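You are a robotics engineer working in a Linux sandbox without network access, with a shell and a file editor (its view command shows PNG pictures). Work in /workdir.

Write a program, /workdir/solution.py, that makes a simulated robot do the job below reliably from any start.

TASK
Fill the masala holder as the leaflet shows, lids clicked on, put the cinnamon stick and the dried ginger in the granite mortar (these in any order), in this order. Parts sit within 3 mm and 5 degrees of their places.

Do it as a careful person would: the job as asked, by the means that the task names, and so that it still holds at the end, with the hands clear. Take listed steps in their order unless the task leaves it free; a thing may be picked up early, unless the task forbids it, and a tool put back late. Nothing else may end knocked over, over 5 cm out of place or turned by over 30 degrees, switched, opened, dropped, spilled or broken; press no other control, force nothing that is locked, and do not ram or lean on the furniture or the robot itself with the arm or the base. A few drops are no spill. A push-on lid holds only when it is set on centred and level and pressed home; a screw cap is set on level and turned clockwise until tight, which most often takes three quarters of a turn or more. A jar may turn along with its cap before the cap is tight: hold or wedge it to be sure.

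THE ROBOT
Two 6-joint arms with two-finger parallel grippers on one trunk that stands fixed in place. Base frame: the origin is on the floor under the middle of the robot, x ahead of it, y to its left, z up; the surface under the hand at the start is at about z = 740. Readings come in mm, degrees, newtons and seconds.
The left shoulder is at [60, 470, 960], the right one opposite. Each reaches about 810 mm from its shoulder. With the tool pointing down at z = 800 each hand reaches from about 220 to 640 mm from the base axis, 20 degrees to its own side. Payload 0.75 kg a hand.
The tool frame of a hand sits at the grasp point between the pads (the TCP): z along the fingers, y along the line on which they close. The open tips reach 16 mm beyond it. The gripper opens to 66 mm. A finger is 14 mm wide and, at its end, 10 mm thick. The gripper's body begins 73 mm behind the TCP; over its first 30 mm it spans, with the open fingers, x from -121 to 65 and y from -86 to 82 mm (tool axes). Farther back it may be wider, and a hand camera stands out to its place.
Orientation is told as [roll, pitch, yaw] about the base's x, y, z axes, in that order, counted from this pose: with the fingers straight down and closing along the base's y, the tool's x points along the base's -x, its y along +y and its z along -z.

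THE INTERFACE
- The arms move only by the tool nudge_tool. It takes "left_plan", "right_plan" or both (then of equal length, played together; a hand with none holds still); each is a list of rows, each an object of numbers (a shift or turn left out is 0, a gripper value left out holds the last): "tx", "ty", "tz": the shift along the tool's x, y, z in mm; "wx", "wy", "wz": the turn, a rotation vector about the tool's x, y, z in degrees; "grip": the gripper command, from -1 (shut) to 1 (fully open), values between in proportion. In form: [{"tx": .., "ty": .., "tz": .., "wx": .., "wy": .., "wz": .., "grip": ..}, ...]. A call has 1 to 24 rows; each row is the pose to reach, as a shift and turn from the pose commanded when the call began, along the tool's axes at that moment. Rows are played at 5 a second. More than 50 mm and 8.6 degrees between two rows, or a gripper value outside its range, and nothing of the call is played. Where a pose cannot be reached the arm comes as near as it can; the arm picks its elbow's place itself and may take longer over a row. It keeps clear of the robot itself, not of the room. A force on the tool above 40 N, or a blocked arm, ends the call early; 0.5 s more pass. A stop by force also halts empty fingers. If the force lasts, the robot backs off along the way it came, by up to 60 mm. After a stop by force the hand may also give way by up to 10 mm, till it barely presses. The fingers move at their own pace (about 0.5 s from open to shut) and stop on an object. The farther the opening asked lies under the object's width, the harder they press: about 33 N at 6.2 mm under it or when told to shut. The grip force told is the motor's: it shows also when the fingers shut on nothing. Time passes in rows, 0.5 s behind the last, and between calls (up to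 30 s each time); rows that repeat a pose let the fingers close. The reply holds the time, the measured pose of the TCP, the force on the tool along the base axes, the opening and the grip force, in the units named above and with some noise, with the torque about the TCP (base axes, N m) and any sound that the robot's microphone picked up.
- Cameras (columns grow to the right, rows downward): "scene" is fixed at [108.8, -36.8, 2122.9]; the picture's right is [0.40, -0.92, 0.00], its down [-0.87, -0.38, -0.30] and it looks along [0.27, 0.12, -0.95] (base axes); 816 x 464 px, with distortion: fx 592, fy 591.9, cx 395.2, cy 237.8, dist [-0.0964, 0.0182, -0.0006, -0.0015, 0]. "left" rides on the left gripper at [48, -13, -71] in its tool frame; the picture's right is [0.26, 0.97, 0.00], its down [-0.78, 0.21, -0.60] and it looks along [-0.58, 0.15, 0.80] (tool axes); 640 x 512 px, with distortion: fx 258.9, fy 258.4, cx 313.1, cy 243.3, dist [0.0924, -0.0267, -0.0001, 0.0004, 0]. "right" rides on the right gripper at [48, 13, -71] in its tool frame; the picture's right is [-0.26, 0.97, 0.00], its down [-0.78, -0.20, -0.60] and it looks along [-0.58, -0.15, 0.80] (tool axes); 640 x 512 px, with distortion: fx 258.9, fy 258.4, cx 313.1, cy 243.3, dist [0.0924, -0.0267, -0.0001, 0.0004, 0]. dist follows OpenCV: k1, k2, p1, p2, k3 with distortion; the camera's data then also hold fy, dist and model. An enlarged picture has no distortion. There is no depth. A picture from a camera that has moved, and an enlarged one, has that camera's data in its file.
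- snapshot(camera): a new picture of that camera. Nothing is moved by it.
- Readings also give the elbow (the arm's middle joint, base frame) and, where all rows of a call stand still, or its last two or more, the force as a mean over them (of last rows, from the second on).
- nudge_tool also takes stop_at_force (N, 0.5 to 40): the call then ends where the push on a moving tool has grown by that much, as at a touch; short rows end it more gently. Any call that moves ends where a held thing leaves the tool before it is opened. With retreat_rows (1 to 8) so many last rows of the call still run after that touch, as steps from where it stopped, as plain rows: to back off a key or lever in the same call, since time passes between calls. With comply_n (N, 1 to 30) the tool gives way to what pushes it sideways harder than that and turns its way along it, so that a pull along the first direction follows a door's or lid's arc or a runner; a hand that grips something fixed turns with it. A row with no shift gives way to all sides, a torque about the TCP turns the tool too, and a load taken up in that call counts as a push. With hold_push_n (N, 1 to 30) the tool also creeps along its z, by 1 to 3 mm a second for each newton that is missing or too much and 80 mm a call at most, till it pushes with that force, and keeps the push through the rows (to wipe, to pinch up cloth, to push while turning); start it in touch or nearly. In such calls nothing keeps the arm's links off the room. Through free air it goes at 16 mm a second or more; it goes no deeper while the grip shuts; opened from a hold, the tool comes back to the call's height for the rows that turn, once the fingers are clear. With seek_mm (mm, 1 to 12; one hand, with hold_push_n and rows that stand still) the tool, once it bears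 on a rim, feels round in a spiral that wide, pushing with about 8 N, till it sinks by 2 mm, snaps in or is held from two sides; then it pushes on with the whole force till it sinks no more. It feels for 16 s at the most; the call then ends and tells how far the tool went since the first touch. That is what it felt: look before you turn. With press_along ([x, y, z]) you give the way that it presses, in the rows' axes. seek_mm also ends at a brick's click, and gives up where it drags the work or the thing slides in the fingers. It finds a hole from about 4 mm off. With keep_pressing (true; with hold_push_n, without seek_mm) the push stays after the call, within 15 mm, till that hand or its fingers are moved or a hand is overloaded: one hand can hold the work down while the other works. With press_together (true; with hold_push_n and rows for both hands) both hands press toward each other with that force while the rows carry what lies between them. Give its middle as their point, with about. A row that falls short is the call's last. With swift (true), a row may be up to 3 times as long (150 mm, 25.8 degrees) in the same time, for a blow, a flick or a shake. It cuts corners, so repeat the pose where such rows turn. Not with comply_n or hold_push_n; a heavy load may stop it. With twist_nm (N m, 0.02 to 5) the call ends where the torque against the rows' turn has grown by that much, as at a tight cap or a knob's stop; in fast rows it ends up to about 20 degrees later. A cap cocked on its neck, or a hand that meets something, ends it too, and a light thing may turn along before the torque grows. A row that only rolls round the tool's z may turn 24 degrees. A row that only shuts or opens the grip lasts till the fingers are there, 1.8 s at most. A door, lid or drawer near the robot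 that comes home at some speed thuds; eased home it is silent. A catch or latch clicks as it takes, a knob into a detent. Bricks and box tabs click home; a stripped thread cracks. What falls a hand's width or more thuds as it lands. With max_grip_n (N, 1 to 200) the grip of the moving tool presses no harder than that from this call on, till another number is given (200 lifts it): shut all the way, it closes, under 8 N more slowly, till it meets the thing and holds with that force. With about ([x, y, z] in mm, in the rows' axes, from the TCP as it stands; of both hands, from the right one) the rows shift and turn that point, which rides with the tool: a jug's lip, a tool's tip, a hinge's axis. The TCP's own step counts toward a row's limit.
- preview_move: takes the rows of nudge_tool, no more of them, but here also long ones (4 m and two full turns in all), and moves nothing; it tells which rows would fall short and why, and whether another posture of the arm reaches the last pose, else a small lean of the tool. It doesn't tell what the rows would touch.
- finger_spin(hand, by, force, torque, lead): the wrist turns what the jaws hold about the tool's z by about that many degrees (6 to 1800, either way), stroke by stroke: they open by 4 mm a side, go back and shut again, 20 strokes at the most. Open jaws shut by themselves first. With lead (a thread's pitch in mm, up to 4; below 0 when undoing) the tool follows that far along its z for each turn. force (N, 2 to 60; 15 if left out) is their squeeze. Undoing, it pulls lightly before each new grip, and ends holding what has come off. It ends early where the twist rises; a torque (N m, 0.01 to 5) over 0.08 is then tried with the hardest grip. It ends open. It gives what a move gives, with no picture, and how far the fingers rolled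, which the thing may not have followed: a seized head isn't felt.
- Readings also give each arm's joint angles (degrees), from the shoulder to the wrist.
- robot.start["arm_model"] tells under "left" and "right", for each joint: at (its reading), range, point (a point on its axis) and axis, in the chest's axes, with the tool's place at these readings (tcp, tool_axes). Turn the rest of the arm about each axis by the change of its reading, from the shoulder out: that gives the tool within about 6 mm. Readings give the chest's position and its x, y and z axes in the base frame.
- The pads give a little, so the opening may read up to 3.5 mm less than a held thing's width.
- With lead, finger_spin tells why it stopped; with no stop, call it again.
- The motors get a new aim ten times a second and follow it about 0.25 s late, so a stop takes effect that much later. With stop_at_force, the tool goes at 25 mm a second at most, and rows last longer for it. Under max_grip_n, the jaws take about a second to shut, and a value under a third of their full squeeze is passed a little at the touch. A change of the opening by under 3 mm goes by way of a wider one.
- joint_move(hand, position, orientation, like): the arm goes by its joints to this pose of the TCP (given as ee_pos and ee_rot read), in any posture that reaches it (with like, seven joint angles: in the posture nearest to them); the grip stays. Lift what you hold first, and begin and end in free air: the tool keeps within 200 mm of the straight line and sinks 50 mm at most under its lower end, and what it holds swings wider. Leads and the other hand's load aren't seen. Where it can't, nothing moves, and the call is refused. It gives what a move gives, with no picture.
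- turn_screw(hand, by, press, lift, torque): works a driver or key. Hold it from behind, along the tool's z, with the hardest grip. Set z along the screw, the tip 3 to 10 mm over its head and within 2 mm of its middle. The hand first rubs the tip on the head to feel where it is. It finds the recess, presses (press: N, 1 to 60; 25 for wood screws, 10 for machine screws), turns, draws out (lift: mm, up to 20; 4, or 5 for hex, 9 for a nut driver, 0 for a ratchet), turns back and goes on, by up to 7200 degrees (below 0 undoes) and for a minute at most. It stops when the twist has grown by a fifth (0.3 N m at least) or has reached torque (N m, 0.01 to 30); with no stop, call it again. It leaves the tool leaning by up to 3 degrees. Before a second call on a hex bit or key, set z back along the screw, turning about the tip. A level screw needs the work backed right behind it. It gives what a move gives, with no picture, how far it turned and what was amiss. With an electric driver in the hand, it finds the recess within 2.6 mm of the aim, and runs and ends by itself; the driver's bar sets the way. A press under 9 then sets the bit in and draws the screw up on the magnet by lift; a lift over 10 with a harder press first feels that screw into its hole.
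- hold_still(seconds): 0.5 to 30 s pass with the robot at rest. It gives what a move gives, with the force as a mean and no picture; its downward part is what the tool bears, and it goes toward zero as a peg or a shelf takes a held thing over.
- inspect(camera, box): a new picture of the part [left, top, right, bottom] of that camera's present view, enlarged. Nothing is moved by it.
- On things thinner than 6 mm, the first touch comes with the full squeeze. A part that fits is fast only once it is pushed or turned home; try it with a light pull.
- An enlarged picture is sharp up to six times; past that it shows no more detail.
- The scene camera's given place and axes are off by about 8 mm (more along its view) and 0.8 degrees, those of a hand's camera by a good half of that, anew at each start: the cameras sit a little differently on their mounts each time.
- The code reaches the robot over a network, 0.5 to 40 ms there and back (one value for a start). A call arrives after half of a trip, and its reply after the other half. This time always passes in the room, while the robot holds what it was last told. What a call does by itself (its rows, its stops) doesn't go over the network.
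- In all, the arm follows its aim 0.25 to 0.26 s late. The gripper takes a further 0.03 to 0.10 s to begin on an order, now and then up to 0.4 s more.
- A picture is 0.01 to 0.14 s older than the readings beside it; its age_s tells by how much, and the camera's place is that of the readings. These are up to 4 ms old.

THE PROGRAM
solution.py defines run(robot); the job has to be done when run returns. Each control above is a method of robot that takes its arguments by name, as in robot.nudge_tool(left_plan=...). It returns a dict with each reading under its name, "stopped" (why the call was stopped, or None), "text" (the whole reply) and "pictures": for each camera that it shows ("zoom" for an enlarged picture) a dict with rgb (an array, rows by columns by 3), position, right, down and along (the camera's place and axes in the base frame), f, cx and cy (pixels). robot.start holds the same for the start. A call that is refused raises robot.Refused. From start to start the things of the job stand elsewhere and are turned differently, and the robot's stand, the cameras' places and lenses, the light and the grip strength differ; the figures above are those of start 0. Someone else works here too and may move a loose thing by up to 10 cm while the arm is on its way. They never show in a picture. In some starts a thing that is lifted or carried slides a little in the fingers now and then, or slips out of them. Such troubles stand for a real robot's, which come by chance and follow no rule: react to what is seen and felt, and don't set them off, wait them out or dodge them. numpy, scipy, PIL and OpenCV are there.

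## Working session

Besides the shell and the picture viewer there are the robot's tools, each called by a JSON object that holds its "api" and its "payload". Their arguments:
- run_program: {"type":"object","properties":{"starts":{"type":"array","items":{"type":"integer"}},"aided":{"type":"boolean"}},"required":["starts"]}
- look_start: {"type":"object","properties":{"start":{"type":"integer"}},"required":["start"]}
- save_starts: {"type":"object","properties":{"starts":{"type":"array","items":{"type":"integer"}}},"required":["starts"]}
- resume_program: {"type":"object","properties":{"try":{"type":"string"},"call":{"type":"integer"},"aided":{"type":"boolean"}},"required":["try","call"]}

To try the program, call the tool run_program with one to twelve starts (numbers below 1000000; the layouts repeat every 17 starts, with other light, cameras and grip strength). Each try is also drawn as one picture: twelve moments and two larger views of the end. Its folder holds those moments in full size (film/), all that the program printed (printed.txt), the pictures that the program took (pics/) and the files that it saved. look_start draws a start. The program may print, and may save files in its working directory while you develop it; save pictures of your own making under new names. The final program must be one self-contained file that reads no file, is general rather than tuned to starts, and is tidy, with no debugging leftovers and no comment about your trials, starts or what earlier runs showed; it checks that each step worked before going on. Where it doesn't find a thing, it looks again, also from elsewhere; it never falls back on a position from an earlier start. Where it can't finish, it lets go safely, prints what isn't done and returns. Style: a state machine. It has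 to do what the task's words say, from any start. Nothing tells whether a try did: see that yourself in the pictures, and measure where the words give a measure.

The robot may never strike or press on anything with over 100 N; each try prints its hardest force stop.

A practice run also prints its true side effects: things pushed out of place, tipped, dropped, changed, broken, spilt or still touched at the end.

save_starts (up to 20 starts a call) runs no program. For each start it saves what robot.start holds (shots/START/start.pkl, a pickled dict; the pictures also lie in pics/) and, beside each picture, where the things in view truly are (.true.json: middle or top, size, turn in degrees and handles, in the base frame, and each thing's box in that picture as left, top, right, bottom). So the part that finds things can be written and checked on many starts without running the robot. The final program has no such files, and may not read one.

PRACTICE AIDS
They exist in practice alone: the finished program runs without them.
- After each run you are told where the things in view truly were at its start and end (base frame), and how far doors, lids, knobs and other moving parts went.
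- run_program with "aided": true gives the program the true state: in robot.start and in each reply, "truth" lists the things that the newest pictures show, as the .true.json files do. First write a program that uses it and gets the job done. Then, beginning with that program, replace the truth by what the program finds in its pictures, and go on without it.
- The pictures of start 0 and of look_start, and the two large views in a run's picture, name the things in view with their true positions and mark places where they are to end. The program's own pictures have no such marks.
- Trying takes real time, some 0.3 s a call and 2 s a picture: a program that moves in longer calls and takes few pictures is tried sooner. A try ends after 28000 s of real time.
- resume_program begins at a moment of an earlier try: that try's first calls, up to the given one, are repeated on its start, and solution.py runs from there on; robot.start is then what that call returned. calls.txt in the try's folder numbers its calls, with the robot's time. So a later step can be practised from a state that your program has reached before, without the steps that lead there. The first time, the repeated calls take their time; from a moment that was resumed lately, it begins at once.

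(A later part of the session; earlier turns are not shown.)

View /tmp/m.png

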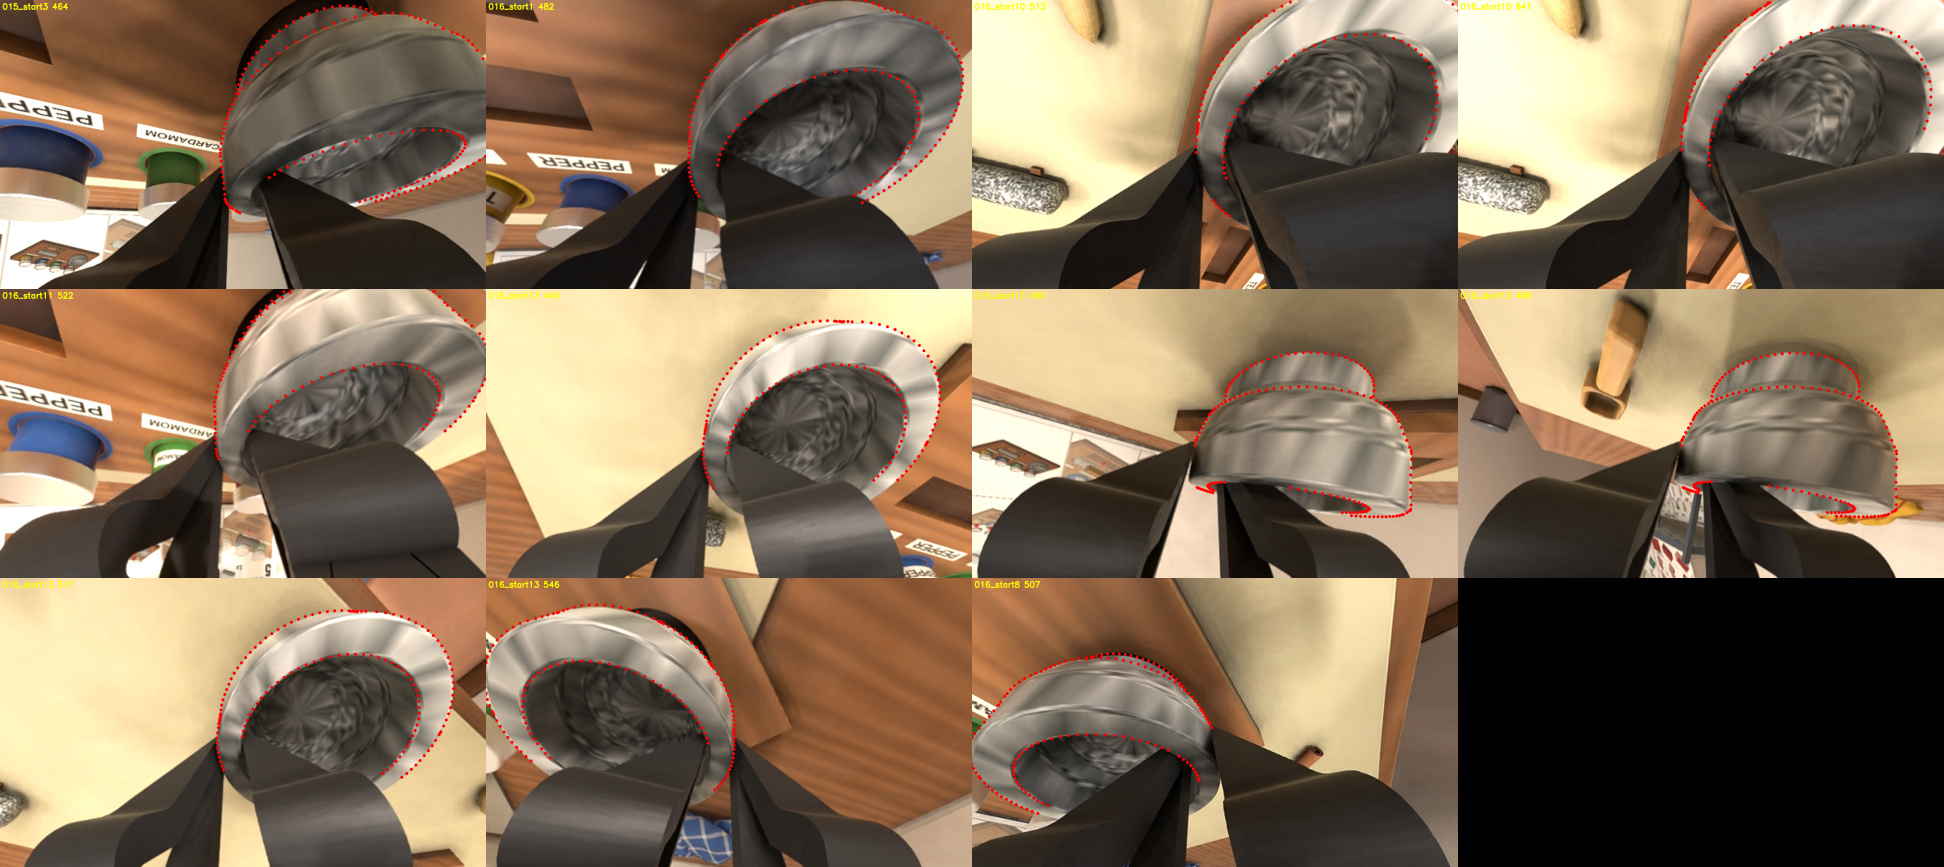

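```bash
cd /workdir && wc -l src/* && cat src/00_geometry.py src/10_picture.py src/20_things.py
```

```text
  103 src/00_geometry.py
  238 src/10_picture.py
  221 src/20_things.py
  293 src/30_survey.py
  271 src/40_arm.py
   87 src/45_sight.py
  420 src/50_plan.py
  411 src/60_job.py
 2044 total
"""Fill the masala holder as its leaflet shows, then put the cinnamon and the ginger in the mortar.

Lengths are in mm, angles in radians unless a name says otherwise, and poses are 4x4 matrices.
The scene camera finds the things, the hand cameras guide each grasp and each setting down, and
a state machine (class Job) takes the next step from what it sees.
"""
import copy
import functools
import itertools
import re
from dataclasses import dataclass

import cv2
import numpy as np
from scipy import ndimage
from scipy.spatial.transform import Rotation

cv2.setNumThreads(1)

# ---------------------------------------------------------------- geometry

DEG = np.pi / 180
UP = np.array([0.0, 0.0, 1.0])


def pose(position=(0, 0, 0), rotation=None):
    matrix = np.eye(4)
    matrix[:3, 3] = position
    if rotation is not None:
        matrix[:3, :3] = rotation
    return matrix


def turn(vector):
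    return cv2.Rodrigues(np.asarray(vector, float))[0]


def rot_z(angle):
    c, s = np.cos(angle), np.sin(angle)
    return np.array([[c, -s, 0], [s, c, 0], [0, 0, 1]])


def rot_y(angle):
    c, s = np.cos(angle), np.sin(angle)
    return np.array([[c, 0, s], [0, 1, 0], [-s, 0, c]])


def flat(x, y, z, yaw=0.0):
    return pose((x, y, z), rot_z(yaw))


def inverse(matrix):
    back = matrix[:3, :3].T
    return pose(-back @ matrix[:3, 3], back)


def apply(matrix, points):
    return np.asarray(points, float) @ matrix[:3, :3].T + matrix[:3, 3]


def shifted(matrix, shift):
    return pose(matrix[:3, 3] + shift, matrix[:3, :3])


def step(six):
    """The pose made of a shift and a rotation vector."""
    return pose(six[:3], turn(six[3:]))


def as_step(matrix):
    return np.r_[matrix[:3, 3], Rotation.from_matrix(matrix[:3, :3]).as_rotvec()]


def between(first, second, part):
    swing = as_step(inverse(first) @ second)[3:]
    return pose(first[:3, 3] + part * (second[:3, 3] - first[:3, 3]), first[:3, :3] @ turn(part * swing))


def unit(vector):
    return vector / np.sqrt((vector * vector).sum(-1, keepdims=True) + 1e-24)


def wrap(angle):
    return (angle + np.pi) % (2 * np.pi) - np.pi


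def yaw_of(matrix):
    return np.arctan2(matrix[1, 0], matrix[0, 0])


def lean_of(matrix):
    return np.arccos(np.clip(matrix[2, 2], -1, 1))


def apart(first, second):
    """The level distance between two poses."""
    return float(np.linalg.norm(first[:2, 3] - second[:2, 3]))


def spread(shift, tilt_deg):
    """Six standard deviations from those of a shift and of a turn."""
    return np.r_[np.broadcast_to(shift, 3), np.broadcast_to(tilt_deg, 3) * DEG]


# ---------------------------------------------------------------- pictures and outline fitting

BINS = 12
ANY_WEIGHTS = np.array([0.35, 1, 1], np.float32)


class Picture:
    """A picture with its lens, its camera's pose and maps of its edges."""

    def __init__(self, rgb, focal, centre, camera, distortion=None):
        self.rgb, self.camera = rgb, camera
        self.focal, self.centre = np.asarray(focal, float), np.asarray(centre, float)
        self.distortion = np.zeros(5) if distortion is None else np.asarray(distortion, float)
        self.smooth = cv2.GaussianBlur(rgb.astype(np.float32), (0, 0), 0.7)
        self.maps = {}

    @classmethod
    def of(cls, data):
        left, _, right = np.linalg.svd(np.stack([data["right"], data["down"], data["along"]], 1))
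        return cls(data["rgb"], (data["f"], data.get("fy") or data["f"]), (data["cx"], data["cy"]),
                   pose(data["position"], left @ right), data.get("dist"))

    def halved(self):
        rgb = cv2.resize(self.rgb, None, fx=0.5, fy=0.5, interpolation=cv2.INTER_AREA)
        return Picture(rgb, self.focal / 2, self.centre / 2 - 0.25, self.camera, self.distortion)

    def pixels(self, points):
        """Project points that are given in the camera's frame."""
        depth = np.maximum(points[..., 2], 1e-3)
        x, y = points[..., 0] / depth, points[..., 1] / depth
        k1, k2, p1, p2, _ = self.distortion
        r2 = np.minimum(x * x + y * y, 2.8)
        gain = 1 + k1 * r2 + k2 * r2 * r2
        bent = [x * gain + 2 * p1 * x * y + p2 * (r2 + 2 * x * x), y * gain + p1 * (r2 + 2 * y * y) + 2 * p2 * x * y]
        return np.stack(bent, -1) * self.focal + self.centre

    def project(self, points):
        return self.pixels(apply(inverse(self.camera), points))

    def ground(self, pixel, height):
        """The point at this height that an undistorted pixel shows."""
        ray = self.camera[:3, :3] @ np.r_[(np.asarray(pixel) - self.centre) / self.focal, 1]
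        return self.camera[:3, 3] + ray * (height - self.camera[2, 3]) / ray[2]

    def inside(self, pixels, margin=4):
        return ((pixels > margin) & (pixels < np.array(self.rgb.shape[1::-1]) - 1 - margin)).all(-1)

    def sample(self, pixels):
        table = np.atleast_2d(pixels.reshape(-1, pixels.shape[-2], 2)).astype(np.float32)
        found = cv2.remap(self.smooth, table, None, cv2.INTER_LINEAR, borderMode=cv2.BORDER_REPLICATE)
        return found.reshape(*pixels.shape[:-1], 3)

    def edge_maps(self, shrink):
        """For each direction, how clearly an edge of that direction runs through each cell (0..255)."""
        if shrink not in self.maps:
            rows, columns = self.rgb.shape[0] // shrink, self.rgb.shape[1] // shrink
            small = cv2.resize(self.smooth[:rows * shrink, :columns * shrink], (columns, rows), interpolation=cv2.INTER_AREA)
            tones = tone(small) * ANY_WEIGHTS
            dx, dy = (cv2.Sobel(tones, cv2.CV_32F, *order, scale=0.25) for order in ((1, 0), (0, 1)))
            xx, yy, xy = (cv2.transform(a * b, np.ones((1, 3))) for a, b in ((dx, dx), (dy, dy), (dx, dy)))
            total = xx + yy + 1e-9
            strength = total / (total + 0.09 ** 2)
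            maps = []
            for angle in np.arange(BINS) * 2 * np.pi / BINS:
                match = ((xx - yy) * np.float32(np.cos(angle)) + xy * np.float32(2 * np.sin(angle))) / total
                maps.append((255 * strength * np.clip(3 * match - 1.8, 0, 1)).astype(np.uint8))
            self.maps[shrink] = np.stack(maps)
        return self.maps[shrink]


def tone(rgb):
    """Log brightness and two log colour ratios: a change of light moves only the first."""
    red, green, blue = np.moveaxis(np.log(np.asarray(rgb, np.float32) + 12), -1, 0)
    return np.stack([(red + green + blue) / 3, 2 * (red - green), 2 * (green - blue)], -1)


@dataclass
class Outline:
    """Points on a thing's edges, the direction across each edge, and the change of tone along that."""
    points: np.ndarray
    along: np.ndarray
    across: np.ndarray
    change: np.ndarray

    def __add__(self, other):
        return joined([self, other])

    def __getitem__(self, chosen):
        return Outline(*(part[chosen] for part in vars(self).values()))

    def moved(self, matrix):
        back = matrix[:3, :3].T
        return Outline(apply(matrix, self.points), self.along @ back, self.across @ back, self.change)


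def joined(outlines):
    return Outline(*(np.concatenate(parts) for parts in zip(*(vars(outline).values() for outline in outlines))))


ANY_CHANGE, DARKER, GREYER = (0, 0, 0), (-1, 0, 0), (0, -0.45, -0.9)


def make_outline(points, along, across, change):
    return Outline(points, *(unit(np.asarray(part, float)) + 0 * points for part in (along, across, change)))


def circle(centre, radius, change=ANY_CHANGE, spacing=3.0):
    angles = np.linspace(0, 2 * np.pi, int(2 * np.pi * radius / spacing), endpoint=False)
    out = np.stack([np.cos(angles), np.sin(angles), 0 * angles], 1)
    return make_outline(np.asarray(centre) + radius * out, np.cross(UP, out), -out, change)


def line(first, last, across, change=ANY_CHANGE, spacing=3.0):
    first, last = np.asarray(first, float), np.asarray(last, float)
    count = max(1, round(np.linalg.norm(last - first) / spacing))
    parts = (np.arange(count)[:, None] + 0.5) / count
    return make_outline(first + parts * (last - first), last - first, across, change)


def rectangle(centre, length, width, change=ANY_CHANGE, spacing=3.0, corner=1.0):
    sides = []
    for out, half, half_side in (((1, 0, 0), length / 2, width / 2), ((0, 1, 0), width / 2, length / 2)):
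        for sign in (1, -1):
            middle, side = centre + sign * half * np.array(out), np.cross(UP, out) * (half_side - corner)
            sides.append(line(middle - side, middle + side, -sign * np.array(out), change, spacing))
    return joined(sides)


def draw(picture, outline):
    """Pixels and pixel normals of an outline that is given in the camera's frame."""
    pixels = picture.pixels(outline.points)
    tangent = picture.pixels(outline.points + 0.2 * outline.along) - pixels
    normals = unit(tangent[:, ::-1] * [-1, 1])
    inward = picture.pixels(outline.points + 0.2 * outline.across) - pixels
    return pixels, normals * np.where((normals * inward).sum(1) < 0, -1, 1)[:, None]


def direction_bins(normals):
    return np.round(np.arctan2(normals[:, 1], normals[:, 0]) / np.pi * BINS).astype(int) % BINS


def edge_scores(picture, outline, shifts, shrink):
    """How well an outline (camera frame) lies on edges after each of these shifts (0..1)."""
    maps = picture.edge_maps(shrink)
    bins = direction_bins(draw(picture, outline)[1])
    cells = np.floor((picture.pixels(outline.points + shifts[:, None]) + 0.5) / shrink).astype(int)
    cells = np.clip(cells, 0, np.array(maps.shape[:0:-1]) - 1)
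    return maps[bins, cells[..., 1], cells[..., 0]].mean(1) / 255


def nearest_edges(picture, pixels, normals, change, reach):
    """The offset along each normal to the best edge within reach, and whether there is one."""
    offsets = np.arange(-reach - 2, reach + 3.0)
    path = pixels[:, None] + offsets[None, :, None] * normals[:, None]
    aside = 1.4 * normals[:, None, ::-1] * [-1, 1]
    profile = picture.sample(np.stack([path - aside, path, path + aside])).mean(0)
    tones, brightness = tone(profile), profile.mean(-1) + 12
    tones[..., 0] = brightness / brightness.mean(1, keepdims=True)
    slope = tones[:, 2:] - tones[:, :-2]
    height = np.where(change.any(1)[:, None], (slope * change[:, None]).sum(-1), np.linalg.norm(slope * ANY_WEIGHTS, axis=-1))
    middle = height[:, 1:-1]
    contrast = np.maximum(middle, 0) * (middle >= height[:, 2:]) * (middle > height[:, :-2])
    contrast *= np.minimum(1, brightness[:, 2:-2] / 110)
    best = (contrast / (contrast + 0.15) * np.exp(-0.5 * (offsets[2:-2] / reach) ** 2)).argmax(1)
    rows = np.arange(len(best))
    before, top, after = (height[rows, best + k] for k in range(3))
    fine = np.clip(0.5 * (before - after) / (before - 2 * top + after - 1e-9), -0.5, 0.5)
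    return best - reach + fine, contrast[rows, best]


@dataclass
class Fit:
    pose: np.ndarray
    information: np.ndarray
    support: float
    count: int
    strength: float = 0.0


def fit_outline(picture, outline_at, guess, frame, sigma, start=None, reaches=(6, 4, 3, 2, 2)):
    """Lay a thing's outline on the picture's edges.

    outline_at(pose) gives the visible outline in the world. The thing moves from the guess by a
    step along and about the frame's axes, which is expected to be as large as sigma.
    """
    to_camera = inverse(picture.camera) @ frame
    from_frame = inverse(frame) @ guess
    six = np.zeros(6) if start is None else np.array(start, float)
    prior = np.diag(1 / np.asarray(sigma) ** 2)
    for index, reach in enumerate(reaches):
        if index % 3 == 0:
            local = outline_at(frame @ step(six) @ from_frame).moved(inverse(frame @ step(six)))
        seen = local.moved(to_camera @ step(six))
        visible = picture.inside(picture.pixels(seen.points)) & (seen.points[:, 2] > 15)
        if visible.sum() < 8:
            return Fit(guess, np.zeros((6, 6)), 0.0, 0)
        seen, drawn_at = seen[visible], six
        pixels, normals = draw(picture, seen)
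        offsets, contrast = nearest_edges(picture, pixels, normals, seen.change, reach)
        clear = np.clip(contrast / 0.04 - 0.5, 0, 1)
        nudged = picture.pixels(seen.points + 0.01 * to_camera[:3, :3].T[:, None])
        by_shift = ((nudged - pixels) * normals).sum(-1).T / 0.01
        slopes = np.c_[by_shift, np.cross(local.points[visible] @ turn(six[3:]).T, by_shift)]
        for _ in range(4):
            miss = offsets - slopes @ (six - drawn_at)
            weights = clear / (1 + (miss / (0.4 * reach)) ** 2) ** 2
            information = slopes.T @ (slopes * weights[:, None])
            six = six + np.linalg.solve(information + prior, slopes.T @ (weights * miss) - prior @ six)
    on_edge = clear * (np.abs(miss) < 1.2)
    return Fit(frame @ step(six) @ from_frame, information, float(on_edge.mean()), int(on_edge.sum()),
               float((on_edge * contrast / (contrast + 0.15)).mean()))


def search_outline(picture, outline_at, guess, frame, sigma, ranges, shrink=2, tries=3):
    """Try a grid of steps (one range for each of the six), then fit from the best few of them."""
    shifts = np.array(list(itertools.product(*ranges[:3])), float)
    to_camera = inverse(picture.camera)
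    from_frame = inverse(frame) @ guess
    steps, scores = [], []
    for swing in itertools.product(*ranges[3:]):
        outline = outline_at(frame @ pose(rotation=turn(swing)) @ from_frame).moved(to_camera)
        outline = outline[picture.inside(picture.pixels(outline.points))]
        if len(outline.points) >= 8:
            outline = outline[::1 + len(outline.points) // 110]
            scores.append(edge_scores(picture, outline, shifts @ (to_camera @ frame)[:3, :3].T, shrink))
            steps.append(np.c_[shifts, np.tile(swing, (len(shifts), 1))])
    best = Fit(guess, np.zeros((6, 6)), 0.0, 0)
    if steps:
        steps = np.vstack(steps)
        scores = np.concatenate(scores) - 0.004 * ((steps / sigma) ** 2).sum(1)
        for _ in range(tries):
            start = steps[scores.argmax()]
            fit = fit_outline(picture, outline_at, guess, frame, sigma, start, (2 * shrink, shrink + 1, 3, 2, 2))
            best = max(best, fit, key=lambda each: each.strength)
            scores[np.linalg.norm((steps - start) / spread(3.5, 7), axis=1) < 1] = -1
    return best


# ---------------------------------------------------------------- the things

TABLE_TOP, BOARD_TOP, HOLDER_TOP = 740.0, 746.0, 766.0
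BOARD_SIZE, HOLDER_SIZE = (840.0, 370.0), (340.0, 210.0)

# The holder's frame lies in the middle of its top: x runs from the cloves to the tea, y to the wells.
SPICES = ("clove", "cardamom", "pepper", "tea")
WELLS = dict(zip(SPICES, ((-120, 66), (-40, 66), (40, 66), (120, 66))))
RING_COLOURS = dict(zip(SPICES, ((178, 76, 72), (95, 148, 88), (82, 106, 168), (232, 190, 75))))
TEAK = (165, 115, 80)
MORTAR_RECESS, PESTLE_SLOT, SCOOP_SLOT = (-85, -46), (75, -22), (75, -74)


def holder_outline():
    outline = (circle((*MORTAR_RECESS, 0), 35.5, DARKER, 4) + rectangle((*PESTLE_SLOT, 0), 101, 32.5, DARKER, 4)
               + rectangle((*SCOOP_SLOT, 0), 95, 29, DARKER, 4))
    for spice, (x, y) in WELLS.items():
        outline += circle((x, y, 0), 28.6, tone(RING_COLOURS[spice]) - tone(TEAK), 4)
        outline += rectangle((x, y - 40, 0), 62, 14, (1, -0.5, -0.4), 4)
    return outline


HOLDER_OUTLINE = holder_outline()
LYING = pose(rotation=rot_y(np.pi / 2))


class Lathed:
    """A shape that is round about an axis, given by (height, radius) corners from end to end.

    Marks are the corners that show as an edge even away from the silhouette, with their change of colour.
    """

    def __init__(self, corners, marks=None, edge=ANY_CHANGE, axis=np.eye(4), spacing=2.5):
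        self.heights, self.radii = np.array(corners, float).T
        self.marks, self.edge, self.axis, self.spacing = marks or {}, edge, axis, spacing
        self.facing = unit(np.stack([np.diff(self.heights), -np.diff(self.radii)], 1))
        self.to_axis = inverse(axis)
        self.rings = {index: circle((0, 0, corners[index][0]), corners[index][1], self.marks.get(index, edge), spacing)
                      for index in range(1, len(corners) - 1)}

    def contains(self, points):
        local = apply(self.to_axis, points)
        return np.hypot(local[..., 0], local[..., 1]) < np.interp(local[..., 2], self.heights, self.radii) - 0.3

    def outline(self, eye):
        eye = apply(self.to_axis, eye)
        parts = []
        for index, ring in self.rings.items():
            sight = np.c_[-ring.across @ eye - self.radii[index], np.full(len(ring.points), eye[2] - self.heights[index])]
            below, above = (sight @ self.facing[index - 1:index + 1].T > 0).T
            inward = unit(self.facing[index - 1:index + 1].sum(0))
            rim = Outline(ring.points, ring.along, ring.across * inward[0] - UP * inward[1], ring.change)
            parts.append(ring[below | above] if index in self.marks else rim[below != above])
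        for index, (outward, upward) in enumerate(self.facing):
            reach = outward * np.hypot(eye[0], eye[1])
            offset = outward * self.radii[index] - upward * (eye[2] - self.heights[index])
            if abs(offset) < reach:
                for side in (1, -1):
                    out = rot_z(np.arctan2(eye[1], eye[0]) + side * np.arccos(offset / reach))[:, 0]
                    first, last = (out * self.radii[k] + UP * self.heights[k] for k in (index, index + 1))
                    parts.append(line(first, last, -out * outward - UP * upward, self.edge, self.spacing))
        return joined(parts).moved(self.axis)


def rounded_rectangle(centre, length, width, radius, change=ANY_CHANGE):
    outline = rectangle(centre, length, width, change, 2.5, radius)
    bend = circle(centre, radius, change, 2.5)
    bend.points = bend.points - np.sign(bend.across) * [length / 2 - radius, width / 2 - radius, 0]
    return outline + bend[np.abs(bend.across[:, :2]).min(1) > 0.05]


class Scoop:
    """The scoop stands on z = 0 with its bowl toward -x."""

    handle = Lathed([(-5, 0), (-5, 7.8), (42.3, 7.8), (44.5, 5), (44.5, 0)], axis=shifted(LYING, (0, 0, 10.7)))
    hollow = rounded_rectangle(np.array([-25, 0, 18]), 34.7, 20.5, 8, DARKER)
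    rim = rounded_rectangle(np.array([-25, 0, 17]), 40, 26, 9)
    foot = rounded_rectangle(np.array([-25, 0, 4.5]), 39.5, 25.5, 9)

    def contains(self, points):
        bowl = (np.abs(points - [-25, 0, 8.5]) < [17.5, 11, 8]).all(-1)
        return bowl | self.handle.contains(points)

    def outline(self, eye):
        far = self.rim[((eye - self.rim.points) * self.rim.across).sum(1) > 0]
        near = self.foot[((eye - self.foot.points) * self.foot.across).sum(1) < 0]
        handle = self.handle.outline(eye)
        return self.hollow + far + near + handle[handle.points[:, 0] > -3]


class Topped:
    """A shape whose sides take on the colour of what is around it, so that only its top is used."""

    def __init__(self, top, corners):
        self.top, self.contains = top, Lathed(corners).contains

    def outline(self, eye):
        return self.top


def patch(centre, length, width):
    return np.stack(np.meshgrid(np.arange(-length / 2, length / 2 + 0.1), np.arange(-width / 2, width / 2 + 0.1), 0),
                    -1).reshape(-1, 3) + centre


@dataclass
class Kind:
    """What all things of one kind share. Their frame lies in the middle of the underside."""
    shape: object
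    size: tuple
    pivot: float
    face: np.ndarray
    least_support: float
    mass: float = 0.03

    @property
    def round(self):
        return self.size[0] == self.size[1]

    def footprint(self, inset=0.0):
        length, width = self.size[0] - 2 * inset, self.size[1] - 2 * inset
        if self.round:
            return circle((0, 0, 0), length / 2).points
        return np.array([(-1, -1, 0), (1, -1, 0), (1, 1, 0), (-1, 1, 0)]) * (length / 2, width / 2, 0)


def lying(corners, radius, edge=ANY_CHANGE):
    return Lathed(corners, edge=edge, axis=shifted(LYING, UP * radius), spacing=2)


KINDS = {
    "tin": Kind(Lathed([(1, 0), (1, 22), (38.5, 22), (52, 22), (52, 20.8), (52, 0)], {2: ANY_CHANGE, 4: DARKER}),
                (44, 44, 52), 52, patch((0, 0, 48), 22, 22), 0.4, 0.06),
    "lid": Kind(Topped(circle((0, 0, 14.7), 25.1, np.add(GREYER, (0.12, 0, 0)), 2), [(0, 0), (0, 26), (13, 26), (14.5, 0)]),
                (52, 52, 15), 14.7, patch((0, 0, 15), 26, 26), 0.6),
    "mortar": Kind(Topped(circle((0, 0, 54), 44.3, GREYER) + circle((0, 0, 54), 35, DARKER),
                          [(0, 0), (0, 34), (14, 34), (25, 42), (33, 45.5), (52, 44), (53, 0)]),
                   (91, 91, 54), 54, circle((0, 0, 54), 40).points, 0.45, 0.5),
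    "pestle": Kind(lying([(-48, 0), (-47, 8), (-44, 14.5), (-15, 14.5), (32, 12), (39, 14.3), (45, 14.3), (47.3, 7),
                          (48, 0)], 14.5, GREYER), (96, 29, 29), 14.5, patch((0, 0, 27), 80, 14), 0.35, 0.15),
    "scoop": Kind(Scoop(), (90, 26, 18), 14, patch((20, 0, 17), 40, 8), 0.5),
    "cinnamon": Kind(lying([(-21, 0), (-21, 7.3), (21, 7.3), (21, 0)], 7.4), (42, 15, 15), 7.4, patch((0, 0, 14), 28, 8), 0.5),
    "ginger": Kind(lying([(-21.5, 0), (-17, 5), (-10, 8), (9, 8.7), (15, 6.5), (20, 2.5), (20.5, 0)], 8.5),
                   (44, 18, 17), 8.5, patch((0, 0, 15), 26, 8), 0.45),
}

# Each thing's face: its three tones less those of the teak and its unevenness, with how much they vary.
LOOKS = {
    "clove": ((-0.46, -0.03, -0.40, 0.22), (0.15, 0.08, 0.10, 0.06)),
    "cardamom": ((-0.09, -0.56, 0.22, 0.24), (0.15, 0.08, 0.10, 0.06)),
    "pepper": ((-1.00, -0.39, -0.51, 0.16), (0.15, 0.08, 0.10, 0.06)),
    "tea": ((-0.69, -0.19, -0.33, 0.05), (0.15, 0.08, 0.10, 0.06)),
    "lid": ((0.31, -0.55, -0.50, 0.01), (0.25, 0.12, 0.12, 0.03)),
    "mortar": ((0.36, -0.58, -0.52, 0.10), (0.15, 0.08, 0.08, 0.04)),
    "pestle": ((0.15, -0.57, -0.50, 0.20), (0.15, 0.08, 0.08, 0.04)),
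    "scoop": ((0.36, -0.25, 0.01, 0.06), (0.15, 0.20, 0.13, 0.05)),
    "cinnamon": ((-0.10, 0.17, 0.05, 0.05), (0.15, 0.07, 0.10, 0.04)),
    "ginger": ((0.36, -0.36, 0.04, 0.05), (0.15, 0.15, 0.11, 0.04)),
}


@dataclass(eq=False)
class Thing:
    name: str
    pose: np.ndarray
    seen_by_hand: bool = False
    measured: bool = False

    @property
    def kind_name(self):
        return "tin" if self.name in SPICES else self.name

    @property
    def title(self):
        return self.name + " tin" * (self.name in SPICES)

    @property
    def kind(self):
        return KINDS[self.kind_name]

    def pivot(self):
        return self.pose @ pose(UP * self.kind.pivot)


SIGHT_STEPS = np.array([1.5, 3, 5, 8, 12, 16, 21, 26, 32, 38, 45, 52, 60, 70, 80, 90, 102, 115, 130])


def unhidden(outline, eye, solids):
    """The part of an outline that none of the solids, each a (shape, pose), hides from the eye."""
    way = eye - outline.points
    distance = np.linalg.norm(way, axis=1)[:, None]
    lengths = np.hstack([np.minimum(SIGHT_STEPS, distance), np.maximum(distance - np.arange(30, 110, 7), 1.5)])
    rays = outline.points[:, None] + lengths[..., None] * unit(way)[:, None]
    free = np.ones(len(way), bool)
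    for shape, where in solids:
        free &= ~shape.contains(apply(inverse(where), rays)).any(1)
    return outline[free]


def outliner(shape, picture, solids=()):
    """A function that gives what this picture would show of the shape's outline at any pose."""
    eye = picture.camera[:3, 3]

    def outline_at(where):
        outline = shape.outline(apply(inverse(where), eye)).moved(where)
        return unhidden(outline, eye, [(shape, where), *solids])

    return outline_at


class Fingers:
    """The two wedge-shaped fingers in the tool's frame, a little enlarged."""

    def __init__(self, opening):
        self.half = opening / 2

    def contains(self, points):
        back = 17 - points[..., 2]
        out = np.abs(points[..., 1]) - self.half
        return (back > 0) & (np.abs(points[..., 0]) < 6 + 0.33 * back) & (out > 0.3) & (out < 2 + 0.45 * back)
```

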